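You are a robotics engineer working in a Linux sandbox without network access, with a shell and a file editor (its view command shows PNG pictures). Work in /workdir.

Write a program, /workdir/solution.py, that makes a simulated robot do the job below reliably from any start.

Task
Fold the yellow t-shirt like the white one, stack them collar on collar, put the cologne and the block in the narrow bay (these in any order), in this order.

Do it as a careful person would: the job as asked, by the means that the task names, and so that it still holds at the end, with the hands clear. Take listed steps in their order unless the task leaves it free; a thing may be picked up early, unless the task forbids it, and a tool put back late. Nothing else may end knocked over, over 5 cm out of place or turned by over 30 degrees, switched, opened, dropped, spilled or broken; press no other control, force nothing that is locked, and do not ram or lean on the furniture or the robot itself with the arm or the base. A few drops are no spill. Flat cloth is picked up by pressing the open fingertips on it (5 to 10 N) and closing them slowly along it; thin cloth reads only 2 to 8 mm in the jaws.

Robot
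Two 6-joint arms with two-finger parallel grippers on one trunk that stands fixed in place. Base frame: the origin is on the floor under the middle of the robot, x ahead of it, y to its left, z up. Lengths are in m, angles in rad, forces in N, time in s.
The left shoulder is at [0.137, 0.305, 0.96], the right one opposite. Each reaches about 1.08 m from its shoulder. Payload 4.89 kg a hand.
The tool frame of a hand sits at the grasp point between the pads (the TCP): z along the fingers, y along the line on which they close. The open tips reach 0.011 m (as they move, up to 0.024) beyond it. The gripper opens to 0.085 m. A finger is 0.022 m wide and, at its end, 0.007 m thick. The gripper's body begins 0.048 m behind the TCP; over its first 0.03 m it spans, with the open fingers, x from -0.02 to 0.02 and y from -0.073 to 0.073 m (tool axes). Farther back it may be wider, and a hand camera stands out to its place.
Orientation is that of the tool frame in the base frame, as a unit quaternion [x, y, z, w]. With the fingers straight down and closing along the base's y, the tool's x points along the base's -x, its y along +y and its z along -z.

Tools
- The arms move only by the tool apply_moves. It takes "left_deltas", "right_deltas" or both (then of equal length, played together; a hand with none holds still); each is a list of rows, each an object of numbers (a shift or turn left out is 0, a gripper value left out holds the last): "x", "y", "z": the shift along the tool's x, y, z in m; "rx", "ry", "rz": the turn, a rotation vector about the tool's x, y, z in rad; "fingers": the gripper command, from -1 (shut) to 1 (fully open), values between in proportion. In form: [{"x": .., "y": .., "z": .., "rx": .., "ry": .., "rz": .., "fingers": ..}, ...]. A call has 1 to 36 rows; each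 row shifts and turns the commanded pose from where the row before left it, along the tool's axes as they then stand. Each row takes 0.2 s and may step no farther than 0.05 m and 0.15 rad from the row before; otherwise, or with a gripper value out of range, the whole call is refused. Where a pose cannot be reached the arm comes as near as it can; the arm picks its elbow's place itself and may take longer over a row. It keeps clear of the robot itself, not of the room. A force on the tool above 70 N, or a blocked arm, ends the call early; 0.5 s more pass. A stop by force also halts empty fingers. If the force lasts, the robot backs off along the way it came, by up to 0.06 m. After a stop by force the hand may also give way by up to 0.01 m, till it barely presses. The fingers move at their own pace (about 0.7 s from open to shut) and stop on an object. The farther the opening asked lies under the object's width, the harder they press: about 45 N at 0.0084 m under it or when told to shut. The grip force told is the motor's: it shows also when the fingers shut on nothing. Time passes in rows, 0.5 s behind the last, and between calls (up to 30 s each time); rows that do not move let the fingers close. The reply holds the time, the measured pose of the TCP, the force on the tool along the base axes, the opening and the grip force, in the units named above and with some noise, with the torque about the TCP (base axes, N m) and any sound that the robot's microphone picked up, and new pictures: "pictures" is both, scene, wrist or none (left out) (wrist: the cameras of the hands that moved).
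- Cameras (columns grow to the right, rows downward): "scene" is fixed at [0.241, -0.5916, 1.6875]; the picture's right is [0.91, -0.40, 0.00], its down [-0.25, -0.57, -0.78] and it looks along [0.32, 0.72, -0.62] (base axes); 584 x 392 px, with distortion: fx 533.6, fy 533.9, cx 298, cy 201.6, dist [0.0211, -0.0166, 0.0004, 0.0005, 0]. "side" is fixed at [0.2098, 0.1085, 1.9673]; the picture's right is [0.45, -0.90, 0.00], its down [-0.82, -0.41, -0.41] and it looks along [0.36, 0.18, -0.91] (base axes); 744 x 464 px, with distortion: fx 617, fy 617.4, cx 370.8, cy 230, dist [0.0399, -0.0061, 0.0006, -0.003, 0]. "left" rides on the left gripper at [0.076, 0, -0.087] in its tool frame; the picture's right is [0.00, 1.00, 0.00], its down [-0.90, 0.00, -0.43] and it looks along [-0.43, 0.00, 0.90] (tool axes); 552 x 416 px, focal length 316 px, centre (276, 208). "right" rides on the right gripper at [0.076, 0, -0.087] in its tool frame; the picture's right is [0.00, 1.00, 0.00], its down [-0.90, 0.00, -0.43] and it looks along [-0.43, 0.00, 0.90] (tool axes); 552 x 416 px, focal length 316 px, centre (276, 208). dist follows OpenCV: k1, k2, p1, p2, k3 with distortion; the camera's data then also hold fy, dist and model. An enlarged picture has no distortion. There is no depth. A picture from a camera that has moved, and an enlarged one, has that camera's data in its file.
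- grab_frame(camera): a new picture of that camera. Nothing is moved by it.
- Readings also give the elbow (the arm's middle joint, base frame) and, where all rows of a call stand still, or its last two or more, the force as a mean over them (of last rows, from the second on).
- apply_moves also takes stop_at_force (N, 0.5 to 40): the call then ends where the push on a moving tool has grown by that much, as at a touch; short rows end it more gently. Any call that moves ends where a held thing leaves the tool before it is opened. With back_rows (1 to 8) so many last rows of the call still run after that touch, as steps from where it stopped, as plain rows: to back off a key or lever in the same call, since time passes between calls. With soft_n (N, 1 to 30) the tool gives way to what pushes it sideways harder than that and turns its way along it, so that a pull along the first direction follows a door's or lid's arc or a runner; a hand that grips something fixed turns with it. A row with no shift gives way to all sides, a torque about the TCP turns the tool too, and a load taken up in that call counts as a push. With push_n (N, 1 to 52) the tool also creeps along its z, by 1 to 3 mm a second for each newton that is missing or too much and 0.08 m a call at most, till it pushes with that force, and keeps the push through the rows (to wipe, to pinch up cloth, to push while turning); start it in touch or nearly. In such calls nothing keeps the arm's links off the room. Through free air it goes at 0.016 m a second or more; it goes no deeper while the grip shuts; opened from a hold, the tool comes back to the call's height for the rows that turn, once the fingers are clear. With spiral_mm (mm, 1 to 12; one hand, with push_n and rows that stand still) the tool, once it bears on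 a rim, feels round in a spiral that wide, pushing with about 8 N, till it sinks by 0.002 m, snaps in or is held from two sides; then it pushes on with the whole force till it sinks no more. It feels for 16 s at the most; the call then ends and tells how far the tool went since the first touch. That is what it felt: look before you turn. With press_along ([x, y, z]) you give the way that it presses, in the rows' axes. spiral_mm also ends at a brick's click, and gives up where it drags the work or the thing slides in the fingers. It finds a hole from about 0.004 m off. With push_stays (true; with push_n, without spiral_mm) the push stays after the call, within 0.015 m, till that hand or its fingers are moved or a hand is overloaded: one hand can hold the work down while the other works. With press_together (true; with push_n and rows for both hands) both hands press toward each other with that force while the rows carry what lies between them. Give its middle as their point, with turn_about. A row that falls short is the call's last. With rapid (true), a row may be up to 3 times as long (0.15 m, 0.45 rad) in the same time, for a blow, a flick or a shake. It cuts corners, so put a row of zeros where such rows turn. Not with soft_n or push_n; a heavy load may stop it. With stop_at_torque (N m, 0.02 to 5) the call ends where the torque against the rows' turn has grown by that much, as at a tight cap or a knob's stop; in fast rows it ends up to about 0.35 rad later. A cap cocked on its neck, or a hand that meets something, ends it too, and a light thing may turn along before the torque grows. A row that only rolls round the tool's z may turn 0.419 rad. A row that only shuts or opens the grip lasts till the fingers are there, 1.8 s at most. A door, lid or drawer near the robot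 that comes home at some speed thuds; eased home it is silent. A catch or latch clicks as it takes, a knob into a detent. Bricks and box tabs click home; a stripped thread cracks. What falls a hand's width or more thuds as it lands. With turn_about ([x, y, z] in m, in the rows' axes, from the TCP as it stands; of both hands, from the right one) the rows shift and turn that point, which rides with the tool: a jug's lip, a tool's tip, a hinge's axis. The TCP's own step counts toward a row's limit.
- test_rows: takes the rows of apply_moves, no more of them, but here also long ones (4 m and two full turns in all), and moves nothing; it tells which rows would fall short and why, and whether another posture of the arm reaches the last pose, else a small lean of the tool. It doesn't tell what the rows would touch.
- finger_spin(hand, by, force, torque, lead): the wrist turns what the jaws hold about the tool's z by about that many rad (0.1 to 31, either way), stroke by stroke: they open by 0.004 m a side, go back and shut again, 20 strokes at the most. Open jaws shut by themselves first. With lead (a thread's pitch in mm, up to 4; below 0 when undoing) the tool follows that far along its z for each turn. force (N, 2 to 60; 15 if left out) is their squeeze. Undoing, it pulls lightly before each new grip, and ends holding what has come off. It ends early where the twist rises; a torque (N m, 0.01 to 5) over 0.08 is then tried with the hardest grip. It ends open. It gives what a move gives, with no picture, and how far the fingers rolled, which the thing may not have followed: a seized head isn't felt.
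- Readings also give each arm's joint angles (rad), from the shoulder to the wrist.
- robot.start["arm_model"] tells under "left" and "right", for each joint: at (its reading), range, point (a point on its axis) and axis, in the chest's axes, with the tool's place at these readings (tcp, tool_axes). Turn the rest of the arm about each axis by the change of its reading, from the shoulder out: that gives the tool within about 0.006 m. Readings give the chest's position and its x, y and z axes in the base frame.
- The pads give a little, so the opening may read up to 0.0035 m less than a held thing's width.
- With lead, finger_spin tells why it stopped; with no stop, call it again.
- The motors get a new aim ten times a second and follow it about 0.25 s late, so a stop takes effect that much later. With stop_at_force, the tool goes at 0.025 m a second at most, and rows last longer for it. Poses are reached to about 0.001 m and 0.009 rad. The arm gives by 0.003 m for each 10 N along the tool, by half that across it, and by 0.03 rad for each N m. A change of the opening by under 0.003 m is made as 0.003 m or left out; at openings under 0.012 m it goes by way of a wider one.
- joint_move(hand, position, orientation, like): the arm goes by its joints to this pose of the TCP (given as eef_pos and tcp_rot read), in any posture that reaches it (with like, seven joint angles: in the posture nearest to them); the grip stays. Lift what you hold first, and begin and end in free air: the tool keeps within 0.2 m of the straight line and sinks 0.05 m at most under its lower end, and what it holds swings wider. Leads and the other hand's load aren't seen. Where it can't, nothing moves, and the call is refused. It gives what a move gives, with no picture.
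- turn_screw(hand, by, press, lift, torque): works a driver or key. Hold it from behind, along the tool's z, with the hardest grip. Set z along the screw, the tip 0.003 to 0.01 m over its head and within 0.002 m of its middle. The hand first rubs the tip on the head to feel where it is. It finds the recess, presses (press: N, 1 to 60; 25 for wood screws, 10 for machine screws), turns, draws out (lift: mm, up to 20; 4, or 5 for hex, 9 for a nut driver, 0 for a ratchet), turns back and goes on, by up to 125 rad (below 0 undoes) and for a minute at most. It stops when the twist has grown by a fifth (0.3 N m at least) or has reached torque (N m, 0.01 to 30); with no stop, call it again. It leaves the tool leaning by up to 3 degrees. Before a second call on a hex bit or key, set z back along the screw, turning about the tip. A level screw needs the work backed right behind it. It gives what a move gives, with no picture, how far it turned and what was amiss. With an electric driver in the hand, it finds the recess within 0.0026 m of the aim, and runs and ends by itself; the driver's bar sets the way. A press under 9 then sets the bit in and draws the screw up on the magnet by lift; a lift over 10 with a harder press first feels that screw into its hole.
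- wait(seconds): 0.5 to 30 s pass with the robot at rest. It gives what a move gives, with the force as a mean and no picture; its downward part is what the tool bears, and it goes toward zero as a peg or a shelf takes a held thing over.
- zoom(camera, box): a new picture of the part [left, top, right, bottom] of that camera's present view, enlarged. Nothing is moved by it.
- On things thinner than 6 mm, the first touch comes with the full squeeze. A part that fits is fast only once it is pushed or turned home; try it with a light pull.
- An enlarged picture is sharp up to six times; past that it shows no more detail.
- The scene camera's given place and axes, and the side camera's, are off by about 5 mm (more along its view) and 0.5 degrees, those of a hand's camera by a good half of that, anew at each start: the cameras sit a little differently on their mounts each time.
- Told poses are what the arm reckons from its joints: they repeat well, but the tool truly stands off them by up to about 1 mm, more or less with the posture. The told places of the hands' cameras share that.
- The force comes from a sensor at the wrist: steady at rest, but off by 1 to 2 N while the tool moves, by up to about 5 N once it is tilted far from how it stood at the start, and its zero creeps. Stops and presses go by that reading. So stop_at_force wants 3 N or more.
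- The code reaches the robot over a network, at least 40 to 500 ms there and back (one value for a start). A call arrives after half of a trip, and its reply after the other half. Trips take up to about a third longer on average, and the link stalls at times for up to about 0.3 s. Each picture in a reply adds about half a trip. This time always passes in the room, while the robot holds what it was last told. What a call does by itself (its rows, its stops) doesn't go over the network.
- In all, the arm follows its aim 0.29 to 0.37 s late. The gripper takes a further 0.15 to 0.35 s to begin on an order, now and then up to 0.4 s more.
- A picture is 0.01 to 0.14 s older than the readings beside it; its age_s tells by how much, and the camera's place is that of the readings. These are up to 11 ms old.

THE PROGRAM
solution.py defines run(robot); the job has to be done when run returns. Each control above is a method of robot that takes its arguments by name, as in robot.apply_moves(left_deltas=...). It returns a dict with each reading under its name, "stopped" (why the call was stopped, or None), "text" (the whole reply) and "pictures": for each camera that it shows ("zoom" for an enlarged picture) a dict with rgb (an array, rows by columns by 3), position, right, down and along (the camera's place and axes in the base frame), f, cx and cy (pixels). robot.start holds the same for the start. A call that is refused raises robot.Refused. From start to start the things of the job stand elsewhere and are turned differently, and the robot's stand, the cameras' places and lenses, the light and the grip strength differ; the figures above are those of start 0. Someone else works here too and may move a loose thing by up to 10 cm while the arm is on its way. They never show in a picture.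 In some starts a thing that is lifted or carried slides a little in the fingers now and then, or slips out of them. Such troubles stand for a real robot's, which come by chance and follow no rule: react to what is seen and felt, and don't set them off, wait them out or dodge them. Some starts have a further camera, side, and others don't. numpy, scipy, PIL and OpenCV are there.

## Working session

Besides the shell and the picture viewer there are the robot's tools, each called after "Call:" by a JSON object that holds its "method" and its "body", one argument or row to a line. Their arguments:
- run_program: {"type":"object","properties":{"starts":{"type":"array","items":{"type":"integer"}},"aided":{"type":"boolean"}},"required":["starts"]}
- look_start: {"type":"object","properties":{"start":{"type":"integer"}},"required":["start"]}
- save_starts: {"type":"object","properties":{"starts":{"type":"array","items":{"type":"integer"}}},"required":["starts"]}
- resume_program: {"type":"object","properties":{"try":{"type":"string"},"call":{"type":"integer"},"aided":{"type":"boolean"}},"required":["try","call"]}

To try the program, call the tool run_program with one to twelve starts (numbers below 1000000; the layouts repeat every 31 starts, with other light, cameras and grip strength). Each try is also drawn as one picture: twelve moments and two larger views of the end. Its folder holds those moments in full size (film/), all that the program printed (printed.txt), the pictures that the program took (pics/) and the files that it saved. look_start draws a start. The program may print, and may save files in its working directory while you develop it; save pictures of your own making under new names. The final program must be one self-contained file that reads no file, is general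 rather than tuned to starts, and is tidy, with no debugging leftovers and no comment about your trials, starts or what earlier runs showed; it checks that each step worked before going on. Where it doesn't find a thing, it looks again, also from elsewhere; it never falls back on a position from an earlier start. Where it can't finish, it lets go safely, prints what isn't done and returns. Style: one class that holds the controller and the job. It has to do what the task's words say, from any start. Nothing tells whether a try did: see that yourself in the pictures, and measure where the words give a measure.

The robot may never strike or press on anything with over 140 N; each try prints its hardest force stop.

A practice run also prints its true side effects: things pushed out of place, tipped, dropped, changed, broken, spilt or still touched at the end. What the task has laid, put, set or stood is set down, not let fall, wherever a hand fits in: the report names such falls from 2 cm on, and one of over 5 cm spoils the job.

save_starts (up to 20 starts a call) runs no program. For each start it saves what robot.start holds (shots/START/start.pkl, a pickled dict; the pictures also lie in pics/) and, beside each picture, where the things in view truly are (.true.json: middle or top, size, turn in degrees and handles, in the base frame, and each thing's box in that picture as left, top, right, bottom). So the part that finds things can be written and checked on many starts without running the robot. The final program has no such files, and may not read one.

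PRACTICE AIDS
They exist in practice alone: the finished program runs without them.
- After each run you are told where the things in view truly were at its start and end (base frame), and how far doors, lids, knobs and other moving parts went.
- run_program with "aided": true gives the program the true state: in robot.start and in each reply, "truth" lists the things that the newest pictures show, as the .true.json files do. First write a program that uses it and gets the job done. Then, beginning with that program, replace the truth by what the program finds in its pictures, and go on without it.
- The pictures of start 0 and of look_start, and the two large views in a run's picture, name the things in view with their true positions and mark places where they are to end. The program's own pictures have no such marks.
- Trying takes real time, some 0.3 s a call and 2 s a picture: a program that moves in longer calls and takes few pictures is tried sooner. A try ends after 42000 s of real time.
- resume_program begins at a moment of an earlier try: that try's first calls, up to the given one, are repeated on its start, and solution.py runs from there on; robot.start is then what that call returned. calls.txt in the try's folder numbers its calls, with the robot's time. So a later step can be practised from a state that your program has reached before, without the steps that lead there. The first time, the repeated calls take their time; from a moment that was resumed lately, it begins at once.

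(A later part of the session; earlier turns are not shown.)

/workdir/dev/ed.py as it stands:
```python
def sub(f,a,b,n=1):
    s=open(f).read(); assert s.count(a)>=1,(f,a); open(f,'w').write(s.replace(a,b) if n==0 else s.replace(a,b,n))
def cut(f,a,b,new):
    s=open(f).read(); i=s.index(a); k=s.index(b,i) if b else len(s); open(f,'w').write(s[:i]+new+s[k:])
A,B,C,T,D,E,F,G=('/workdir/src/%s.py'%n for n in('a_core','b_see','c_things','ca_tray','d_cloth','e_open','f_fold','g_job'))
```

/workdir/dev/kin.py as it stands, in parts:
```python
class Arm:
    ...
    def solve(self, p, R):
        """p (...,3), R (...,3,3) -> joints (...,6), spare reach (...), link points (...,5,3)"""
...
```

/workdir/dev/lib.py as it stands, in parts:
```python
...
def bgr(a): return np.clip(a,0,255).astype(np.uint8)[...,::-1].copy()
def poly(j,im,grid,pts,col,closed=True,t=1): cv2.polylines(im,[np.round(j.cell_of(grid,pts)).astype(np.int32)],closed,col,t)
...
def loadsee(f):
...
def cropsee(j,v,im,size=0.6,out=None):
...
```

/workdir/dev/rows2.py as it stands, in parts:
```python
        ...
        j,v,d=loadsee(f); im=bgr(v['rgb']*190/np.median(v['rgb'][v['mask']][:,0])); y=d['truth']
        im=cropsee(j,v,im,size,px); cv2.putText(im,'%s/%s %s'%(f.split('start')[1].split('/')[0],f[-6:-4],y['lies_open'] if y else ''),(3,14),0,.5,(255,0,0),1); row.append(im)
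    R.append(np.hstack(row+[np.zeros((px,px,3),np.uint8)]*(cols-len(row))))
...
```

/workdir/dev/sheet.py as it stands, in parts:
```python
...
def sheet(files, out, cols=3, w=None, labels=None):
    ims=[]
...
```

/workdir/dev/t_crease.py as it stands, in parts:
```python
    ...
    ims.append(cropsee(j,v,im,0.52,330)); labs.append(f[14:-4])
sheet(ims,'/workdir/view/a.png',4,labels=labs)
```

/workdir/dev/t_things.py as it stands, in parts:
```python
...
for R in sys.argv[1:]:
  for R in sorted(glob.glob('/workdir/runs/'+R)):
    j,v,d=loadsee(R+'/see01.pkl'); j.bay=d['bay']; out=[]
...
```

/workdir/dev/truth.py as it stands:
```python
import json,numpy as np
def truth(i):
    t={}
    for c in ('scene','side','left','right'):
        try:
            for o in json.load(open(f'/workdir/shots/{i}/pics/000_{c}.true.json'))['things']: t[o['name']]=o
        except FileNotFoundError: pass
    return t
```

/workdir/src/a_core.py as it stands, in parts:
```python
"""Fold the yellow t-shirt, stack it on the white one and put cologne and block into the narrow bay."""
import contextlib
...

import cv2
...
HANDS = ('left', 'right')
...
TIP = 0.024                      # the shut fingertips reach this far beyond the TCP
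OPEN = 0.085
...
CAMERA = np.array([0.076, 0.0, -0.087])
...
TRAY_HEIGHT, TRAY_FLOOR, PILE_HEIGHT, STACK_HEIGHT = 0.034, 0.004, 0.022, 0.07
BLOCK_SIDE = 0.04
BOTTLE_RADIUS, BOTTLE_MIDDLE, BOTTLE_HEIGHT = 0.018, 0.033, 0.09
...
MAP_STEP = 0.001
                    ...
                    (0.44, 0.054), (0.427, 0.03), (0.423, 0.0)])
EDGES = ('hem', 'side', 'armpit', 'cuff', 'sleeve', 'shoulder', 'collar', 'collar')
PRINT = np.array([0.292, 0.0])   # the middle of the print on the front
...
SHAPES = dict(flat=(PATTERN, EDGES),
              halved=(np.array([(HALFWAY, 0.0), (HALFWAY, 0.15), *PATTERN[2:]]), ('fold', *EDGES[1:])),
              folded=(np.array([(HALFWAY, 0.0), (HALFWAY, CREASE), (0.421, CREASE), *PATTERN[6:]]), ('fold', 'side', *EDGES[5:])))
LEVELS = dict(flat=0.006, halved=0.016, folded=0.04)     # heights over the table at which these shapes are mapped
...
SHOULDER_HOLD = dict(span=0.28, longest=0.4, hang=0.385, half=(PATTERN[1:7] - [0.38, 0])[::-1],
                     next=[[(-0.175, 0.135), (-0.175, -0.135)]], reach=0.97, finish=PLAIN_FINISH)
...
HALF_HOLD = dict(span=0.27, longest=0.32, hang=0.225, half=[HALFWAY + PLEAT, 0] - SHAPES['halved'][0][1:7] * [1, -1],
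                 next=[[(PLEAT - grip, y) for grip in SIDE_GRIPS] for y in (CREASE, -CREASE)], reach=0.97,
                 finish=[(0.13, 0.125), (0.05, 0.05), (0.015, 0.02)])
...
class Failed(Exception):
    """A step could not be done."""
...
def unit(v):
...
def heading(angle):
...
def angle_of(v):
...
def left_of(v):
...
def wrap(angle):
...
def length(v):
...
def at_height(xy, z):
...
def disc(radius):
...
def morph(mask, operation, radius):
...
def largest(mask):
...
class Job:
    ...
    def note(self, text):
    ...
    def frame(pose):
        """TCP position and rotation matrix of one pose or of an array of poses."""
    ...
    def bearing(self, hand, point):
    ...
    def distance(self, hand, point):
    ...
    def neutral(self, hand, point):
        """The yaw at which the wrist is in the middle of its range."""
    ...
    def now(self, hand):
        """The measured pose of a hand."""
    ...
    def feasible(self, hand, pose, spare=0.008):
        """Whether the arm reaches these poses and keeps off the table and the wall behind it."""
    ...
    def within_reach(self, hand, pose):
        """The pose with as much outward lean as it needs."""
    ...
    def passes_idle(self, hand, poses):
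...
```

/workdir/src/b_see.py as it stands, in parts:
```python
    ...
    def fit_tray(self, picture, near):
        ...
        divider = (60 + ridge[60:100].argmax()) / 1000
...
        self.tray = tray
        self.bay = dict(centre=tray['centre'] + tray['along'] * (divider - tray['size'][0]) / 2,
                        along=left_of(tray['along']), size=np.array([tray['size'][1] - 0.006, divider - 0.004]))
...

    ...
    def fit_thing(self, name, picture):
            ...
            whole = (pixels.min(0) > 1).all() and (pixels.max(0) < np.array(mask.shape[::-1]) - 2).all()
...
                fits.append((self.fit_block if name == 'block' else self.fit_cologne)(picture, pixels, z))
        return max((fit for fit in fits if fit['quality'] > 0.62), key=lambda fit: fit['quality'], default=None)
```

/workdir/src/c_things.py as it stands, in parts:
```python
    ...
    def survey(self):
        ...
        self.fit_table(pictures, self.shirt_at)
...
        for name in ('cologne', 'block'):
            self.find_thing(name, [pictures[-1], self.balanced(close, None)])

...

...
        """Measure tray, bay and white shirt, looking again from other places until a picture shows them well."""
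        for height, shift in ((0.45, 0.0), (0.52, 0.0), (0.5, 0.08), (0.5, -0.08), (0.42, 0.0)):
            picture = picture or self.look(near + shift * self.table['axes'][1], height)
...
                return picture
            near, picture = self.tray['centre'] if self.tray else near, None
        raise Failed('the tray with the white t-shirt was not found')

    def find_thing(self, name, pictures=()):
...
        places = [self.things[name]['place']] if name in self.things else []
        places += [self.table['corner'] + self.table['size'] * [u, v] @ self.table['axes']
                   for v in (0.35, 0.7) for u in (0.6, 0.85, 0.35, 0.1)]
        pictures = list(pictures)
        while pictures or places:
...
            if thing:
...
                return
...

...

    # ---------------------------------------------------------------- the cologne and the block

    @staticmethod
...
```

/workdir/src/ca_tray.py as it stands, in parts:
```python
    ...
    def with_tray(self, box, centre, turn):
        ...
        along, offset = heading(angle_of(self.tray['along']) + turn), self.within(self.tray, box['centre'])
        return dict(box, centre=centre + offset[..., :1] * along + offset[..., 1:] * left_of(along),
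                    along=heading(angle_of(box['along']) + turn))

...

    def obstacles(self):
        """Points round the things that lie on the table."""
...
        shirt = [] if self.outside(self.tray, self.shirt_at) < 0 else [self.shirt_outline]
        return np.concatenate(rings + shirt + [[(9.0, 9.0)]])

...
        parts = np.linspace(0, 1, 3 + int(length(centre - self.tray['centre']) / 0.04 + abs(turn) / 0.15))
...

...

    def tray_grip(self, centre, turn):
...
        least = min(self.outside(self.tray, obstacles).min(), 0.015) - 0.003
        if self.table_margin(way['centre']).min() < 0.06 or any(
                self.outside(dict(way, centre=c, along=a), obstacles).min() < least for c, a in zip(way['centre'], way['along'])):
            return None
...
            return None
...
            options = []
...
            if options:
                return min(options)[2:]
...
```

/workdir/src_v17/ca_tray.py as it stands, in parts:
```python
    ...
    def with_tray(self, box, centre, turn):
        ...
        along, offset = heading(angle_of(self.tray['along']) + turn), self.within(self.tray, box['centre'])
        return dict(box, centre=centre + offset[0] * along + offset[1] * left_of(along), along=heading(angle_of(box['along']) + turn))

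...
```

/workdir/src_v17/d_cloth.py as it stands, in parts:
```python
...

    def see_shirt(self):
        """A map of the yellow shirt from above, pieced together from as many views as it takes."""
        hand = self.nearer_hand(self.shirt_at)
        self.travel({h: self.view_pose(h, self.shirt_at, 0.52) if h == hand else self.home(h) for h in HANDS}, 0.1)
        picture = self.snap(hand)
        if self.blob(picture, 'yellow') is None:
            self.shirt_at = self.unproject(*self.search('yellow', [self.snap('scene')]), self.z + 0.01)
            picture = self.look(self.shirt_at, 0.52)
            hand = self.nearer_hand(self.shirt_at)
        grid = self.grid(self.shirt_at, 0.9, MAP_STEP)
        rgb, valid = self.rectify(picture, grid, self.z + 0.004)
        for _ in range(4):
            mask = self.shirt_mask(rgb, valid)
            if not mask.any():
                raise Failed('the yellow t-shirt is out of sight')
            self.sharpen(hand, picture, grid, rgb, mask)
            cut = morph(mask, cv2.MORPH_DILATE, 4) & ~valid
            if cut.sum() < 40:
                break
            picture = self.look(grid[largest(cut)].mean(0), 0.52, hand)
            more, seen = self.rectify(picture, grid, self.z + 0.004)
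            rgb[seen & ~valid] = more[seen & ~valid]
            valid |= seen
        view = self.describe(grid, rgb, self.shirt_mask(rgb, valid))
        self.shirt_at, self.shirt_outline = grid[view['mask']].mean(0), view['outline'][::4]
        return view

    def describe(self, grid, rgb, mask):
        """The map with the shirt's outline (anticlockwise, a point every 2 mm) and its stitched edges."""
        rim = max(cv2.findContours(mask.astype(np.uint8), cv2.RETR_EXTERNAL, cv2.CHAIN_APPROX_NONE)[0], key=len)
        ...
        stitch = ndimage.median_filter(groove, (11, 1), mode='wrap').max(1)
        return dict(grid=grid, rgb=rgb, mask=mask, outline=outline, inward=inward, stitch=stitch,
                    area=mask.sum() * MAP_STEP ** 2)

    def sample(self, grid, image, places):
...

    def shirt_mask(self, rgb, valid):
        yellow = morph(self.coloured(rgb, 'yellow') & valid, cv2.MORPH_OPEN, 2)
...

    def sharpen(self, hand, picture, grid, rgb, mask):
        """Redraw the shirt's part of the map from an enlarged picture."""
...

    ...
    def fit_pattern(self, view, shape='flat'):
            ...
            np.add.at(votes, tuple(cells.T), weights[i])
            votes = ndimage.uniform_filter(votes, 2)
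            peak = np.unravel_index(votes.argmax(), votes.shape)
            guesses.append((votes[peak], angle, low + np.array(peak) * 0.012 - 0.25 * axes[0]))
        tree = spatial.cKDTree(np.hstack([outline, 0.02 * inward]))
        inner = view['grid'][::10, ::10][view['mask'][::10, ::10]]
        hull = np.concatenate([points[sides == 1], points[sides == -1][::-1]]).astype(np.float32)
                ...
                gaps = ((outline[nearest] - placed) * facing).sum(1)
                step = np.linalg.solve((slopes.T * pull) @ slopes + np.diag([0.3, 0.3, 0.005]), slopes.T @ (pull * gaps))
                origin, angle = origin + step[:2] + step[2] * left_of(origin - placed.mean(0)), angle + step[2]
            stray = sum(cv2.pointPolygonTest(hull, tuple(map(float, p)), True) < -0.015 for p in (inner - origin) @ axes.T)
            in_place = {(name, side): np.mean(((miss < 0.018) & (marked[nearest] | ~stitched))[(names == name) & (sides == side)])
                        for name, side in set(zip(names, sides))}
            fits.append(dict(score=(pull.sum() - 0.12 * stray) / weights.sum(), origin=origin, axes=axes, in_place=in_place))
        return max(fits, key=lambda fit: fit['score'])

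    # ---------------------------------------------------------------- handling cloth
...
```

```bash
cd /workdir/dev; grep -c "def fit_lying" ../src/b_see.py; python3 - <<'EOF'
from ed import *
sub(B,"""            if whole and (self.table_margin(place) > -0.02 or self.outside(self.tray, place) < 0):
                z = self.z + TRAY_FLOOR * (self.outside(self.tray, place) < 0)
""","""            in_tray = self.outside(self.tray, place) < 0
            solid = len(pixels) > 0.93 * cv2.contourArea(cv2.convexHull(pixels.astype(np.float32)))
            printed = name == 'block' and (solid or self.outside(self.pile, place) < -0.01)
            if whole and not printed and (in_tray or self.table_margin(place) > -0.02):
                z = self.z + TRAY_FLOOR * in_tray
""")
cut(C,"    def find_tray(",None,'''    def find_tray(self, near, picture=None, covered=False):
        """Measure tray, bay and white shirt, looking again from other places until a picture shows them well."""
        for height, shift in ((0.45, 0.0), (0.52, 0.0), (0.5, 0.08), (0.5, -0.08), (0.42, 0.0)):
            picture = picture or self.look(near + shift * self.table['axes'][1], height)
            if self.fit_tray(picture, near) and (covered or self.fit_pile(picture)):
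                return picture
            near, picture = self.tray['centre'] if self.tray else near, None
        raise Failed('the tray with the white t-shirt was not found')

    def find_thing(self, name, pictures=()):
        """Locate the block or the cologne, looking along all of the table if need be."""
        places = [self.things[name]['place']] if name in self.things else []
        places += [self.table['corner'] + self.table['size'] * [u, v] @ self.table['axes']
                   for v in (0.35, 0.7) for u in (0.6, 0.85, 0.35, 0.1)]
        pictures = list(pictures)
        while pictures or places:
            thing = self.fit_thing(name, pictures.pop(0) if pictures else self.look(places.pop(0), 0.45))
            if thing and thing['lying']:
                thing = self.fit_thing(name, self.look(thing['place'], 0.3))
            if thing:
                self.things[name] = thing
                return
        raise Failed('the %s was not found' % name)

    def notice_things(self, picture):
        """Look again for a loose thing that a picture shows in a new place; true if there was one."""
        moved = False
        for name, known in self.things.items():
            thing = self.fit_thing(name, picture)
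            if thing and thing['quality'] > 0.75 and length(thing['place'] - known['place']) > 0.03:
                self.note('the %s has been moved' % name)
                self.find_thing(name, [picture])
                moved = True
        return moved

    # ---------------------------------------------------------------- the cologne and the block

    @staticmethod
    def bulk(name, thing):
        """Radius and height of the room that a loose thing takes."""
        if thing['lying']:
            return 0.055, 2 * BOTTLE_RADIUS + 0.015
        return 0.028, BLOCK_SIDE if name == 'block' else BOTTLE_HEIGHT

    def clearance(self, poses, ignore=None):
        """Least distance of fingers, knuckles and camera from the tray's walls, the shirts in it and the loose things."""
        tcp, turn = self.frame(poses)
        finger = [(0.011, 0.008, 0.022), (0.011, 0.012, 0.005), (0.011, 0.016, -0.012), (0.02, 0.034, -0.05)]
        jaws = np.array([[edge * x, side * y, z] for side in (-1, 1) for edge in (-1, 1) for x, y, z in finger])
        jaws = jaws + poses[..., 6, None, None] / 2 * np.sign(jaws) * [0, 1, 0]
        rest = [[0, 0, TIP], [0.045, 0, -0.15], [0.045, 0, -0.22]] + [CAMERA + [0.02, y, 0.015] for y in (-0.025, 0.025)]
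        points = np.concatenate([jaws, np.broadcast_to(rest, jaws.shape[:-2] + (len(rest), 3))], -2)
        points = tcp[..., None, :] + np.einsum('...ij,...kj->...ki', turn, points)
        places, height = points[..., :2], points[..., 2] - self.z
        walls = np.minimum(abs(self.outside(self.tray, places) + 0.002), abs(self.outside(self.bay, places) - 0.002)) - 0.002
        gaps = [np.maximum(walls, height - TRAY_HEIGHT)]
        if ignore:
            gaps.append(np.maximum(self.outside(self.pile, places), height - STACK_HEIGHT))
        for name, thing in self.things.items():
            if name != ignore:
                radius, top = self.bulk(name, thing)
                gaps.append(np.maximum(length(places - thing['place']) - radius, height - top))
        return np.min(gaps, axis=(0, -1))

    def upright_poses(self, hand, place, z, yaws, tilts, opening):
        """All combinations of yaws and tilts at one place."""
        middle = self.neutral(hand, place)
        yaws, tilts = np.meshgrid(middle + wrap(np.asarray(yaws) - middle), tilts, indexing='ij')
        poses = np.zeros(yaws.shape + (7,))
        poses[..., :3], poses[..., 3], poses[..., 6] = at_height(place, z), yaws, opening
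        poses[..., 4:6] = tilts[..., None] * heading(yaws)
        return poses

    def ways_to_take(self, name, hand, goal, in_bay):
        """Ways to grip a thing and set it down: cost, then yaws, tilts and fingertip height for each of the two."""
        thing, tilts = self.things[name], np.arange(-1.0, 0.66, 0.05)
        any_yaw = angle_of(self.tray['along']) + np.radians(np.arange(0, 360, 10))
        if name == 'block':
            return [(0.0, (thing['yaw'] + np.arange(4) * np.pi / 2, tilts, 0.013), (any_yaw, tilts, 0.013))]
        if not thing['lying']:
            return [(0.0, (any_yaw, tilts, 0.03), (any_yaw, tilts, 0.03))]
        flat = (self.outside(self.tray, thing['place']) > 0.062
                and length(self.shirt_outline - thing['place']).min() > 0.062)
        ways, leans = [], np.arange(0.45, 1.11, 0.05)
        for sign, yaw in ((1, thing['yaw'] + np.pi), (-1, thing['yaw'])):
            if flat:
                ways.append((0.0, ([yaw], sign * leans, 0.012), (any_yaw, sign * (leans - np.pi / 2), BOTTLE_MIDDLE)))
            if not in_bay:
                outward = self.bearing(hand, goal) + (sign < 0) * np.pi + np.array([0.0, -0.3, 0.3])
                ways.append((2.0, ([yaw], tilts, 0.008), (outward, tilts, 0.008)))
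        return ways

    def plan_carry(self, name, goal, in_bay=False, hands=HANDS):
        """The cheapest grip and set-down that leave a thing upright (or ready to be stood up); None if there is none."""
        size = BLOCK_SIDE if name == 'block' else 2 * BOTTLE_RADIUS

        def costs(hand, poses):
            room = self.clearance(poses, name)
            good = self.feasible(hand, poses) & self.feasible(hand, poses + 0.06 * np.eye(7)[2]) & (room > 0.002)
            good[good] = self.passes_idle(hand, poses[good])
            cost = 0.08 * abs(poses[..., 3] - self.neutral(hand, poses)) + 0.5 * length(poses[..., 4:6])
            return np.where(good, cost + 25 * np.maximum(0.025 - room, 0), np.inf)

        plans = []
        for hand in hands:
            for cost, (yaws, tilts, z), (end_yaws, end_tilts, end_z) in self.ways_to_take(name, hand, goal, in_bay):
                grips = self.upright_poses(hand, self.things[name]['place'], self.z + z, yaws, tilts, size + 0.024)
                downs = self.upright_poses(hand, goal, self.z + end_z + in_bay * TRAY_FLOOR, end_yaws, end_tilts, size + 0.012)
                tips = grips[..., None, :2] + left_of(heading(grips[..., None, 3])) * (size / 2 + 0.018) * [[1], [-1]]
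                pick = costs(hand, grips) + 25 * np.maximum(0.025 - length(tips[..., None, :] - self.shirt_outline).min((-1, -2)), 0)
                put = costs(hand, downs)
                if in_bay:
                    askew = abs(heading(downs[..., 3]) @ self.bay['along'])
                    put += np.where(askew < 0.55, askew, np.inf)
                best = (pick.min(0) + put.min(0)).argmin()
                plans.append(dict(cost=cost + pick[:, best].min() + put[:, best].min(), hand=hand, size=size, lying=cost > 0,
                                  grip=grips[pick[:, best].argmin(), best], down=downs[put[:, best].argmin(), best]))
        return min((plan for plan in plans if np.isfinite(plan['cost'])), key=lambda plan: plan['cost'], default=None)

    def approach(self, name, goal, in_bay):
        """Bring a hand over a thing and see that the thing is still there; the plan for carrying it, or None."""
        for _ in range(3):
            plan, before = self.plan_carry(name, goal, in_bay), self.things[name]
            if plan is None:
                break
            hand = plan['hand']
            above = self.shifted(plan['grip'], z=self.z + self.bulk(name, before)[1] + 0.045, opening=OPEN)
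            self.travel({hand: self.within_reach(hand, above)})
            thing = self.fit_thing(name, self.snap(hand))
            if thing and thing['lying'] == before['lying'] and length(thing['place'] - before['place']) < 0.02:
                self.things[name] = before if thing['lying'] else thing
                return self.plan_carry(name, goal, in_bay, [hand]) or plan
            self.find_thing(name)
            if length(self.things[name]['place'] - before['place']) < 0.01 and self.things[name]['lying'] == before['lying']:
                self.travel({hand: self.within_reach(hand, above)})
                return self.plan_carry(name, goal, in_bay, [hand])
        return None

    def carry(self, name, goal, in_bay=False):
        """Pick up the block or the cologne, set it down at the goal and see where it has come to be."""
        plan = self.approach(name, goal, in_bay)
        if plan is None:
            return
        hand, grip, size = plan['hand'], plan['grip'], plan['size']
        shut = size - 0.012

        def held():
            return size - 0.006 < self.width(hand) < size + 0.005

        self.move({hand: [self.within_reach(hand, self.shifted(grip, z=self.now(hand)[2] - 0.015))]})
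        if not self.move({hand: [self.shifted(grip, [0, 0, 0.05]), grip]}, stop_at_force=9):
            self.move({hand: [self.shifted(grip, opening=shut)]}, rest=4)
            way = [self.shifted(pose, opening=shut) for pose in self.carry_route(name, plan)]
            if held() and not self.move({hand: way}, speed=0.11) and held():
                self.move({hand: [self.shifted(plan['down'], [0, 0, -0.016], opening=shut)]}, speed=0.05, stop_at_force=4)
            elif held():
                self.touch_down([hand], 0.12, 4.0)
            self.things[name]['place'] = self.now(hand)[:2]
        self.let_go(hand, size + 0.012)
        self.find_thing(name)

    def rise_over(self, name, places):
        """How high a carried thing has to be at places: just off the bare table, higher over what lies on it."""
        rise = np.where(self.outside(self.tray, places) < 0.06, TRAY_HEIGHT + 0.014, 0.018)
        near_shirt = cv2.convexHull(self.shirt_outline.astype(np.float32))
        shirt = np.reshape([cv2.pointPolygonTest(near_shirt, tuple(map(float, p)), True) for p in places.reshape(-1, 2)], rise.shape)
        rise[(shirt > -0.03) | (self.outside(self.pile, places) < 0.025)] = 0.1
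        for other, thing in self.things.items():
            if other != name:
                radius, top = self.bulk(other, thing)
                rise = np.where(length(places - thing['place']) < radius + 0.05, np.maximum(rise, top + 0.02), rise)
        return rise

    def carry_route(self, name, plan):
        """Poses for a carried thing along a short way that keeps low and off the table's edges."""
        hand, grip, down = plan['hand'], plan['grip'], plan['down']
        bends = self.grid((grip[:2] + down[:2]) / 2, 0.9, 0.06).reshape(-1, 1, 2)
        parts = np.linspace(0, 1, 14)[:, None]
        ways = np.concatenate([grip[:2] + parts * (bends - grip[:2]), bends + parts[1:] * (down[:2] - bends)], 1)
        steps, reach = length(np.diff(ways, axis=1)), self.distance(hand, ways)
        risk = 1 + 40 * self.rise_over(name, ways) + 100 * np.maximum(0.06 - self.table_margin(ways), 0)
        risk += 300 * np.maximum(np.maximum(reach - max(reach[0, 0], reach[0, -1], 0.9), min(reach[0, 0], reach[0, -1], 0.4) - reach), 0)
        risk += 300 * np.maximum(self.on_table(ways)[..., 1] - max(self.on_table(ways[0, [0, -1]])[:, 1].max(), self.table['size'][1] - 0.15), 0)
        best = (steps * risk[:, 1:]).sum(1).argmin()
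        run = np.append(0, np.cumsum(steps[best]))
        parts = np.linspace(0, 1, int(run[-1] / 0.02) + 6)
        poses = grip + parts[:, None] * (down - grip)
        poses[:, :2] = np.column_stack([np.interp(parts * run[-1], run, ways[best, :, k]) for k in (0, 1)])
        tilts = [pose[4:6] @ heading(pose[3]) for pose in (grip, down)]
        poses[:, 4:6] = np.interp(parts, [0, 0.4], tilts)[:, None] * heading(poses[:, 3])
        turning = self.things[name]['lying'] * np.interp(parts, [0.4, 0.5], [0.04, 0])
        poses[:, 2] = np.maximum(grip[2] + turning, down[2] - 0.002) + ndimage.maximum_filter1d(self.rise_over(name, poses[:, :2]), 3)
        return [*poses, self.shifted(down, [0, 0, 0.015])]

    def let_go(self, hand, opening):
        """Open the jaws, then lift the hand clear."""
        pose = self.shifted(self.now(hand), opening=max(opening, self.width(hand)))
        self.move({hand: [pose]}, rest=3)
        self.move({hand: [self.shifted(pose, [0, 0, 0.04]), self.within_reach(hand, self.shifted(pose, z=self.z + 0.15))]})

    def park(self, name, busy, near_bay=False):
        """Stand a thing where it is far from busy places and can be taken to the bay later, unless it stands so."""
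        spots = self.grid(self.table['corner'] + self.table['size'] / 2 @ self.table['axes'], 1.4, 0.02).reshape(-1, 2)
        spots = spots[(self.table_margin(spots) > 0.045) & (self.outside(self.tray, spots) > 0.055)]
        spots = spots[length(spots[:, None] - self.shirt_outline).min(1) > 0.07]
        hands = [hand for hand in HANDS if self.distance(hand, self.tray_home['centre']) < 1.0]
        spots = spots[np.any([abs(self.distance(hand, spots) - 0.66) < 0.31 for hand in hands], 0)]
        room = np.minimum(self.room_from(busy, spots), 0.2)
        for _ in range(5):
            thing = self.things[name]
            worth = room - 0.06 * length(spots - thing['place'])
            for other in set(self.things) - {name}:
                worth[length(spots - self.things[other]['place']) < 0.11] = -1
            if thing['lying']:
                worth -= 3 * np.maximum(0.12 - np.minimum(self.table_margin(spots), self.outside(self.tray, spots)), 0)
            if thing['lying'] or near_bay:
                worth -= np.maximum(np.min([self.distance(hand, spots) for hand in hands], 0) - 0.8, 0)
            if (not thing['lying'] and self.plan_carry(name, self.bay['centre'], True)
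                    and self.room_from(busy, thing['place'][None])[0] > min(0.15, room[worth.argmax()] - 0.025)):
                return
            plans = ((spots[i], self.plan_carry(name, spots[i])) for i in np.argsort(-worth)[:120:2])
            goal = next((spot for spot, plan in plans if plan and plan['cost'] < 1.6 + 2 * thing['lying']), None)
            if goal is None:
                return
            self.note('moving the %s aside' % name)
            self.carry(name, goal)
            if length(self.things[name]['place'] - goal) < 0.02 and not self.things[name]['lying']:
                return

    @staticmethod
    def room_from(busy, places):
        """Distance of places from busy ones; each group of those comes with an allowance."""
        return np.min([length(places[:, None] - points).min(1) + allowance for points, allowance in busy], 0)

    def park_things(self, busy):
        for name in sorted(self.things, key=lambda name: -length(self.things[name]['place'] - self.shirt_at)):
            self.park(name, busy)

    def clear_work_area(self):
        """Move the cologne and the block to where neither the shirt, the hands nor the tray will touch them."""
        busy = [(self.shirt_outline[::4], 0.0), (np.linspace(self.shirt_at, self.pile['centre'], 6), 0.0)]
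        with self.without_things():
            for hold, side in ((SHOULDER_HOLD, 1), (SHOULDER_HOLD, -1), (HALF_HOLD, None)):
                plan = self.plan_lay(hold, side)
                busy += [(plan['cover'], 0.0)] + [(point + back * unit(self.arms[hand]['base'][:2] - point), 0.0)
                                                  for back in (0.1, 0.2) for hand in HANDS for point in [np.array(plan[hand])]]
            stands = self.stacking_stands()
        if stands:
            stand = stands[max(stands, key=lambda order: -order * plan['along'] @ self.baseline)]
            busy.append((self.swept_by_tray(stand['centre'], stand['turn']), 0.07))
        self.park_things(busy)

    @contextlib.contextmanager
    def without_things(self):
        """Plan as if the cologne and the block were not there."""
        known, self.things = self.things, {}
        try:
            yield
        finally:
            self.things = known

    def in_bay(self, name):
        return self.outside(self.bay, self.things[name]['place']) < -0.012

    def put_in_bay(self, name):
        """Stand the cologne or the block in the bay; true if it is seen there afterwards."""
        self.find_thing(name)
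        for _ in range(6):
            thing = self.things[name]
            if self.in_bay(name) and not thing['lying']:
                break
            self.find_tray(self.tray['centre'], covered=True)
            goals = self.bay['centre'] + np.array([0.05, -0.05, 0.07, -0.07, 0.03, -0.03])[:, None] * self.bay['along']
            for other in set(self.things) - {name}:
                goals = goals[length(goals - self.things[other]['place']) > self.bulk(other, self.things[other])[0] + 0.05]
            plans = [(plan['cost'] + 0.02 * i, i) for i, goal in enumerate(goals) for plan in [self.plan_carry(name, goal, True)] if plan]
            if plans:
                self.note('putting the %s into the bay' % name)
                self.carry(name, goals[min(plans)[1]], True)
            else:
                self.park(name, [(self.corners_of(self.tray), 0.1)], True)
                if self.things[name] is thing:
                    break
        return self.in_bay(name)
''')
sub(B,"""        self.tray = tray
        self.bay = dict(""","""        if self.pile:
            self.pile = self.with_tray(self.pile, tray['centre'], angle_of(tray['along']) - angle_of(self.tray['along']))
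        self.tray = tray
        self.bay = dict(""")
sub(C,"""        for name in ('cologne', 'block'):
""","""        self.tray_home = self.tray_aside = self.tray
        for name in ('cologne', 'block'):
""")
# ---------------- tray
cut(T,"    def obstacles(",None,'''    def obstacles(self):
        """Points round the things that lie on the table."""
        rings = [thing['place'] + (self.bulk(name, thing)[0] + 0.007) * heading(np.arange(12) * np.pi / 6)
                 for name, thing in self.things.items()]
        shirt = [] if self.outside(self.tray, self.shirt_at) < 0 else [self.shirt_outline]
        return np.concatenate(rings + shirt + [[(9.0, 9.0)]])

    def tray_way(self, centre, turn):
        """The tray at places along its way to a new one."""
        parts = np.linspace(0, 1, 3 + int(length(centre - self.tray['centre']) / 0.04 + abs(turn) / 0.15))
        return self.with_tray(self.tray, self.tray['centre'] + parts[:, None] * (centre - self.tray['centre']), parts * turn)

    def swept_by_tray(self, centre, turn):
        corners = self.corners_of(self.tray_way(centre, turn))
        return np.linspace(corners, np.roll(corners, 1, -2), 8).reshape(-1, 2)

    def tray_grip(self, centre, turn):
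        """(hand, poses) for sliding the tray by a wall of its bay; None if no hand can or something is in the way."""
        way, obstacles = self.tray_way(centre, turn), self.obstacles()
        least = min(self.outside(self.tray, obstacles).min(), 0.015) - 0.003
        if self.table_margin(way['centre']).min() < 0.06 or any(
                self.outside(dict(way, centre=c, along=a), obstacles).min() < least for c, a in zip(way['centre'], way['along'])):
            return None
        if self.on_table(self.corners_of(way))[1:-1, :, 1].max() > self.table['size'][1] - 0.005:
            return None
        end, side = way['size'] / 2 - 0.002
        walls = [(-end, across, np.pi / 2) for across in (0.0, 0.06, -0.06)] + [(0.04 - end, across, 0.0) for across in (side, -side)]
        turned = np.linspace(0, turn, len(way['centre']))
        for tilt in (0.0, 0.3, -0.3, 0.5, -0.5):
            options = []
            for (along, across, angle), hand, flip in itertools.product(walls, HANDS, (0.0, np.pi)):
                wall = at_height(way['centre'] + along * way['along'] + across * left_of(way['along']), self.z + 0.016)
                yaws = self.pose(hand, wall[0], angle_of(way['along'][0]) + angle + flip)[3] + turned
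                poses = np.column_stack([wall, yaws, tilt * heading(yaws), 0 * yaws])
                ends = poses[[0, -1]] + [0, 0, 0.04, 0, 0, 0, 0.036]
                if (self.feasible(hand, np.vstack([poses, ends + 0.04 * np.eye(7)[2]])).all()
                        and self.passes_idle(hand, poses).all() and self.clearance(ends, 'tray').min() > 0.003):
                    cost = abs(self.distance(hand, wall) - 0.6).max() + 0.05 * abs(yaws - self.neutral(hand, wall)).max() + abs(across)
                    options.append((cost, len(options), hand, poses))
            if options:
                return min(options)[2:]
        return None

    def slide_tray(self, goal, turn=None, covered=False):
        """Take the tray by a wall and slide it to where the goal box lies; true if it is seen there afterwards."""
        for attempt in range(4):
            self.find_tray(self.tray['centre'], covered=covered)
            turn = turn or 0.0
            turn += wrap(angle_of(goal['along']) - angle_of(self.tray['along']) - turn)
            if length(self.tray['centre'] - goal['centre']) < 0.015 and abs(turn) < 0.1:
                return True
            grip = self.tray_grip(goal['centre'], turn)
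            if grip is None or attempt == 3:
                break
            self.note('sliding the tray')
            hand, poses = grip
            start = self.shifted(poses[0], opening=0.036)
            self.travel({h: self.shifted(start, [0, 0, 0.04]) if h == hand else self.home(h) for h in HANDS})
            if not self.move({hand: [start]}, stop_at_force=9):
                self.move({hand: [poses[0]]}, rest=3)
                self.move({hand: poses[1:]}, speed=0.1)
                self.ride_with_tray(goal['centre'], turn, covered)
                turn = 0.0
            self.let_go(hand, 0.036)
        return False

    def ride_with_tray(self, centre, turn, covered):
        """Reckon the places of the tray and of all that lies in it after a move."""
        if covered:
            self.shirt_outline = self.with_tray(dict(self.tray, centre=self.shirt_outline), centre, turn)['centre']
            self.shirt_at = self.shirt_outline.mean(0)
        self.tray, self.pile, self.bay = (self.with_tray(box, centre, turn) for box in (self.tray, self.pile, self.bay))

    def return_tray(self, goal, covered):
        """Slide the tray back to an earlier place, first moving aside what stands in its way; true if it is there."""
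        if length(self.tray['centre'] - goal['centre']) < 0.01 and self.tray['along'] @ goal['along'] > 0.998:
            return True
        if self.slide_tray(goal, covered=covered):
            return True
        turn = wrap(angle_of(goal['along']) - angle_of(self.tray['along']))
        self.park_things([(self.swept_by_tray(goal['centre'], turn), 0.08)])
        return self.slide_tray(goal, covered=covered)

    def make_room(self):
        """Slide the tray to its end of the table if it stands where both hands need to work."""
        def slack():
            with self.without_things():
                return min(self.plan_lay(hold, side)['slack'] for hold, side in ((SHOULDER_HOLD, 1), (SHOULDER_HOLD, -1), (HALF_HOLD, None)))

        before, tray = slack(), self.tray
        if before >= 0:
            return
        along, deep = self.on_table(tray['centre'])
        inset = tray['size'][1] / 2 - 0.025
        along = inset if along < self.table['size'][0] / 2 else self.table['size'][0] - inset
        centre = self.table['corner'] + np.array([along, max(deep, tray['size'][0] / 2)]) @ self.table['axes']
        goal = self.with_tray(tray, centre, wrap(2 * (angle_of(self.table['axes'][1]) - angle_of(tray['along']))) / 2)
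        self.tray = goal
        after, self.tray = slack(), tray
        if after > before + 0.01 and self.slide_tray(goal):
            self.tray_aside = self.tray
''')
sub(T,"""centre=centre + offset[0] * along + offset[1] * left_of(along), along=heading(angle_of(box['along']) + turn))""",
"""centre=centre + offset[..., :1] * along + offset[..., 1:] * left_of(along),
                    along=heading(angle_of(box['along']) + turn))""")
sub(A,"import contextlib\n","import contextlib\nimport itertools\n")
EOF
```

```text
1
```

```bash
cd /workdir/dev; python3 - <<'EOF'
from ed import *
cut(D,"    def see_shirt(","    def describe(",'''    def see_shirt(self):
        """A map of the yellow shirt from above, pieced together from as many views as it takes."""
        hand, z = self.nearer_hand(self.shirt_at), self.z + LEVELS[self.shape]
        self.travel({h: self.view_pose(h, self.shirt_at, 0.52) if h == hand else self.home(h) for h in HANDS}, 0.1)
        picture = first = self.snap(hand)
        if self.blob(picture, 'yellow') is None:
            self.shirt_at = self.unproject(*self.search('yellow', [self.snap('scene')]), z)
            picture, hand = self.look(self.shirt_at, 0.52), self.nearer_hand(self.shirt_at)
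        grid = self.grid(self.shirt_at, 0.9, MAP_STEP)
        rgb, valid = self.rectify(picture, grid, z)
        for _ in range(4):
            mask = self.shirt_mask(rgb, valid)
            if not mask.any():
                raise Failed('the yellow t-shirt is out of sight')
            more, seen = self.rectify(self.enlarged(hand, picture, at_height(grid[mask][::20], z)), grid, z)
            rgb[seen] = more[seen]
            cut = morph(mask, cv2.MORPH_DILATE, 4) & ~valid
            if cut.sum() < 40:
                break
            picture = self.look(grid[largest(cut)].mean(0), 0.52, hand)
            more, seen = self.rectify(picture, grid, z)
            rgb[seen & ~valid] = more[seen & ~valid]
            valid |= seen
        view = self.describe(grid, rgb, self.shirt_mask(rgb, valid))
        self.shirt_at, self.shirt_outline = grid[view['mask']].mean(0), view['outline'][::4]
        return dict(view, picture=first)

''')
sub(D,'''"""The map with the shirt's outline (anticlockwise, a point every 2 mm) and its stitched edges."""''',
 '''"""The map with the shirt's outline (anticlockwise, a point every 2 mm), stitched edges, creases and print."""''')
sub(D,"""        return dict(grid=grid, rgb=rgb, mask=mask, outline=outline, inward=inward, stitch=stitch,
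                    area=mask.sum() * MAP_STEP ** 2)
""","""        red = cv2.GaussianBlur(np.log(np.maximum(rgb[..., 0], 0) + 8), (0, 0), 1.3)
        shade = cv2.morphologyEx(red, cv2.MORPH_BLACKHAT, disc(9)) * morph(mask, cv2.MORPH_ERODE, 5)
        beyond = (ndimage.distance_transform_edt(~mask) - ndimage.distance_transform_edt(mask)) * MAP_STEP
        printed = self.coloured(rgb, 'orange') & morph(mask, cv2.MORPH_ERODE, 4)
        sun = largest(morph(printed, cv2.MORPH_OPEN, 8))
        whole = sun.any() and ndimage.distance_transform_edt(sun).max() > 18
        return dict(grid=grid, rgb=rgb, mask=mask, outline=outline, inward=inward, stitch=stitch, shade=shade, beyond=beyond,
                    face_up=printed.sum() > 120, print=grid[sun].mean(0) if whole else None)
""")
cut(D,"    @staticmethod\n    def stitched_edges","    def shirt_mask","")
cut(D,"    def sharpen(","    @staticmethod\n    def corners(",'''    def enlarged(self, hand, picture, points):
        """An enlarged picture of the part of a hand's view that holds some points."""
        pixels, size = self.project(picture, points), np.array(picture['rgb'].shape[1::-1])
        box = np.concatenate([np.clip(pixels.min(0) - 12, 0, size - 40), np.clip(pixels.max(0) + 12, 40, size)])
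        return self.prepare(self.robot.zoom(camera=hand, box=[int(v) for v in box])['pictures']['zoom'], hand)

''')
sub(D,"""            votes = ndimage.uniform_filter(votes, 2)
""","""            votes = ndimage.uniform_filter(votes, 2)
            if view['print'] is not None:
                cell = np.round((view['print'] - (PRINT - [0.25, 0]) @ axes - low) / 0.012).astype(int)
                votes[cell[0] - 2:cell[0] + 3, cell[1] - 2:cell[1] + 3] *= 1.5
""")
sub(D,"""                step = np.linalg.solve((slopes.T * pull) @ slopes + np.diag([0.3, 0.3, 0.005]), slopes.T @ (pull * gaps))
""","""                if view['print'] is not None:
                    sun = origin + PRINT @ axes
                    slopes = np.vstack([slopes, np.column_stack([np.eye(2), left_of(sun - placed.mean(0))])])
                    gaps = np.append(gaps, view['print'] - sun)
                    pull = np.append(pull, [12 * max(1 - (length(gaps[-2:]) / 0.04) ** 2, 0)] * 2)
                weighted = slopes.T * pull * np.where(np.arange(len(pull)) < len(points), 1, 5)
                step = np.linalg.solve(weighted @ slopes + np.diag([0.3, 0.3, 0.005]), weighted @ gaps)
""")
sub(D,"""            fits.append(dict(score=(pull.sum() - 0.12 * stray) / weights.sum(), origin=origin, axes=axes, in_place=in_place))
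        return max(fits, key=lambda fit: fit['score'])
""","""            fits.append(dict(score=(pull.sum() - 0.12 * stray) / weights.sum(), shape=shape, origin=origin, axes=axes, in_place=in_place))
        return max(fits, key=lambda fit: fit['score'])

    @staticmethod
    def in_shirt(fit, points):
        \"\"\"Coordinates from the hem to the collar and across.\"\"\"
        return (points - fit['origin']) @ fit['axes'].T

    def shortfall(self, view, fit, *edges):
        \"\"\"How far the cloth stops short of some edges of a fitted shape.\"\"\"
        points, _, names, _ = self.pattern(fit['shape'])
        return np.percentile(self.sample(view['grid'], view['beyond'], fit['origin'] + points[np.isin(names, edges)] @ fit['axes']), 92)

    def creased(self, view, fit, along, across, depth=0.15):
        \"\"\"Area in square centimetres of the shadows of creases within a part of the shirt.\"\"\"
        places = self.in_shirt(fit, view['grid'][view['shade'] > depth])
        return ((places[:, 0] > along[0]) & (places[:, 0] < along[1]) & (abs(places[:, 1]) < across)).sum() * MAP_STEP ** 2 * 1e4
""")
EOF
cat > t_meas.py <<'EOF'
from lib import *
ims=[];labs=[]
for a in sys.argv[1:]:
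  a,_,shape=a.partition(':'); shape=shape or 'flat'
  for f in sorted(glob.glob('/workdir/runs/'+a+'.pkl')):
    j,v,d=loadsee(f); F=j.fit_pattern(v,shape); y=d['truth']; P=F['in_place']; n=f[15:-4].replace('start','').replace('see','')
    top=j.shortfall(v,F,'collar','shoulder'); side=j.shortfall(v,F,'side'); hem=j.shortfall(v,F,'hem' if shape=='flat' else 'fold')
    print('%-9s %.2f s%.2f %s col %.1f %.1f sh %.1f %.1f hem %.1f %.1f | top %2.0f side %2.0f hem %2.0f cr %.1f low %.1f'%(n,y['lies_open'] if y else 0,F['score'],'P' if v['print'] is not None else 'u' if v['face_up'] else '-',P['collar',1],P['collar',-1],P['shoulder',1],P['shoulder',-1],P.get(('hem',1),0),P.get(('hem',-1),0),1000*top,1000*side,1000*hem,j.creased(v,F,(.19,.355),.09),j.creased(v,F,(.03,.2),.13,.22)))
    im=bgr(v['rgb']*190/np.median(v['rgb'][v['mask']][:,0])); h=SHAPES[shape][0]; poly(j,im,v['grid'],F['origin']+np.vstack([h,h[::-1]*[1,-1]])@F['axes'],(255,0,0),True,2)
    ims.append(cropsee(j,v,im,0.6,200)); labs.append(n)
sheet(ims,'/workdir/view/a.png',7,labels=labs)
EOF
python3 t_meas.py 017_start6/see0[34] 017_start4/see0[3467] 017_start3/see0[345] 017_start2/see0[456] 017_start1/see0[345] 017_start0/see0[34689] 015_start{6,29,15}/see05 015_start29/see0[46] 015_start{1,20}/see05 015_start{0,3,7}/see0[456] 015_start{5,8,4,16}/see04
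```

```text
17_6/03   0.61 s0.36 P col 0.9 0.9 sh 0.5 1.0 hem 0.0 0.0 | top 21 side 167 hem 180 cr 10.7 low 2.8
17_6/04   0.88 s0.45 P col 0.6 0.6 sh 0.6 1.0 hem 0.8 0.9 | top 18 side  6 hem 17 cr 0.7 low 0.0
17_4/03   0.62 s0.38 P col 0.7 0.6 sh 0.6 1.0 hem 0.0 0.0 | top 20 side 165 hem 171 cr 6.5 low 7.2
17_4/04   0.71 s0.32 P col 0.0 0.0 sh 0.0 0.0 hem 0.0 0.8 | top 85 side 15 hem 47 cr 1.2 low 0.5
17_4/06   0.53 s0.32 P col 0.6 0.9 sh 1.0 1.0 hem 0.0 0.0 | top 10 side 225 hem 251 cr 0.0 low 0.0
17_4/07   0.90 s0.59 P col 0.6 0.9 sh 1.0 1.0 hem 1.0 1.0 | top 15 side -2 hem 13 cr 0.0 low 0.0
17_3/03   0.62 s0.40 P col 0.7 1.0 sh 0.9 1.0 hem 0.0 0.0 | top 11 side 167 hem 173 cr 5.2 low 2.0
17_3/04   0.84 s0.44 P col 0.9 0.3 sh 1.0 0.3 hem 0.6 1.0 | top 23 side  1 hem 18 cr 0.1 low 0.0
17_3/05   0.84 s0.56 P col 0.6 0.7 sh 1.0 1.0 hem 0.8 0.8 | top 11 side  4 hem 18 cr 1.9 low 0.3
17_2/04   0.70 s0.28 P col 0.6 0.6 sh 0.5 1.0 hem 0.0 0.0 | top 20 side 92 hem 84 cr 1.4 low 16.5
17_2/05   0.78 s0.40 P col 0.1 0.3 sh 0.3 0.0 hem 0.7 1.0 | top 31 side 18 hem 12 cr 16.1 low 20.1
17_2/06   0.84 s0.49 P col 0.0 0.1 sh 0.5 0.3 hem 1.0 0.8 | top 26 side  3 hem  8 cr 0.0 low 6.7
17_1/03   0.70 s0.36 - col 0.9 0.6 sh 1.0 0.0 hem 0.0 0.0 | top 36 side 130 hem 138 cr 0.0 low 3.9
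17_1/04   0.68 s0.44 - col 0.0 0.0 sh 0.0 0.0 hem 0.9 1.0 | top 119 side 13 hem  4 cr 6.7 low 1.1
17_1/05   0.89 s0.59 P col 0.7 0.6 sh 1.0 1.0 hem 1.0 0.8 | top  8 side  3 hem 14 cr 0.0 low 0.0
17_0/03   0.60 s0.34 P col 0.9 0.6 sh 0.4 1.0 hem 0.0 0.0 | top 27 side 171 hem 181 cr 4.7 low 10.3
17_0/04   0.62 s0.27 P col 0.0 0.0 sh 0.0 0.0 hem 0.0 0.3 | top 102 side 86 hem 70 cr 11.1 low 2.8
17_0/06   0.42 s0.23 u col 0.0 0.0 sh 0.0 0.0 hem 0.7 1.0 | top 208 side 36 hem 13 cr 3.3 low 19.7
17_0/08   0.57 s0.25 P col 0.7 0.7 sh 1.0 0.0 hem 0.0 0.0 | top 24 side 141 hem 171 cr 4.3 low 0.5
17_0/09   0.64 s0.23 u col 0.7 0.4 sh 1.0 0.9 hem 0.0 0.0 | top  9 side 149 hem 155 cr 22.1 low 34.8
15_6/05   0.82 s0.37 P col 0.0 0.0 sh 0.0 0.0 hem 1.0 0.9 | top 39 side  8 hem 12 cr 8.6 low 3.1
15_29/05  0.75 s0.40 P col 0.0 0.0 sh 0.0 0.0 hem 0.8 1.0 | top 61 side 10 hem  6 cr 0.7 low 6.7
15_15/05  0.77 s0.43 P col 0.4 0.7 sh 0.1 1.0 hem 0.7 0.9 | top 30 side 34 hem  8 cr 21.3 low 3.0
15_29/04  0.70 s0.30 u col 0.0 0.0 sh 0.0 0.0 hem 0.2 1.0 | top 132 side 17 hem  7 cr 16.2 low 7.1
15_29/06  0.80 s0.33 P col 0.0 0.0 sh 0.0 0.0 hem 0.1 0.8 | top 41 side  8 hem 28 cr 0.0 low 4.5
15_1/05   0.67 s0.32 P col 0.0 0.0 sh 0.0 0.0 hem 0.6 1.0 | top 54 side 39 hem 28 cr 27.3 low 2.7
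15_20/05  0.64 s0.24 P col 0.0 0.0 sh 0.0 0.0 hem 0.5 0.6 | top 41 side 53 hem 41 cr 26.8 low 2.3
15_0/04   0.87 s0.44 - col 1.0 1.0 sh 0.9 1.0 hem 0.7 0.4 | top 18 side 15 hem 30 cr 0.0 low 3.6
15_0/05   0.83 s0.47 P col 0.9 0.6 sh 0.5 1.0 hem 0.0 0.0 | top 20 side 27 hem 46 cr 0.7 low 8.7
15_0/06   0.82 s0.43 P col 0.7 0.7 sh 0.5 1.0 hem 0.0 0.0 | top 22 side 25 hem 48 cr 0.8 low 10.4
15_3/04   0.87 s0.48 - col 1.0 1.0 sh 0.1 1.0 hem 0.9 0.6 | top 22 side  4 hem 19 cr 0.0 low 1.3
15_3/05   0.80 s0.41 P col 0.9 1.0 sh 1.0 0.6 hem 0.0 0.0 | top 19 side 29 hem 49 cr 0.3 low 5.0
15_3/06   0.30 s0.16 u col 0.0 0.0 sh 0.0 0.0 hem 0.0 0.6 | top 162 side 173 hem 127 cr 1.3 low 21.2
15_7/04   0.85 s0.47 - col 0.9 0.0 sh 1.0 0.0 hem 0.9 0.3 | top 33 side  9 hem 34 cr 0.0 low 0.1
15_7/05   0.80 s0.37 P col 0.6 0.7 sh 0.5 1.0 hem 0.0 0.0 | top 19 side 15 hem 40 cr 0.0 low 1.2
15_7/06   0.73 s0.39 P col 0.7 0.4 sh 1.0 0.8 hem 0.6 0.4 | top  7 side 71 hem 36 cr 14.6 low 4.7
15_5/04   0.82 s0.34 - col 0.0 0.0 sh 0.0 0.0 hem 0.7 0.5 | top 46 side  7 hem 23 cr 0.4 low 2.4
15_8/04   0.84 s0.47 - col 0.3 0.0 sh 0.1 0.0 hem 1.0 1.0 | top 52 side  7 hem  7 cr 0.0 low 0.0
15_4/04   0.70 s0.44 u col 0.0 0.0 sh 0.0 0.0 hem 1.0 1.0 | top 123 side  6 hem  7 cr 12.8 low 5.2
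15_16/04  0.82 s0.38 P col 0.0 0.0 sh 0.3 0.0 hem 0.9 0.7 | top 40 side 11 hem 21 cr 0.2 low 0.0
```

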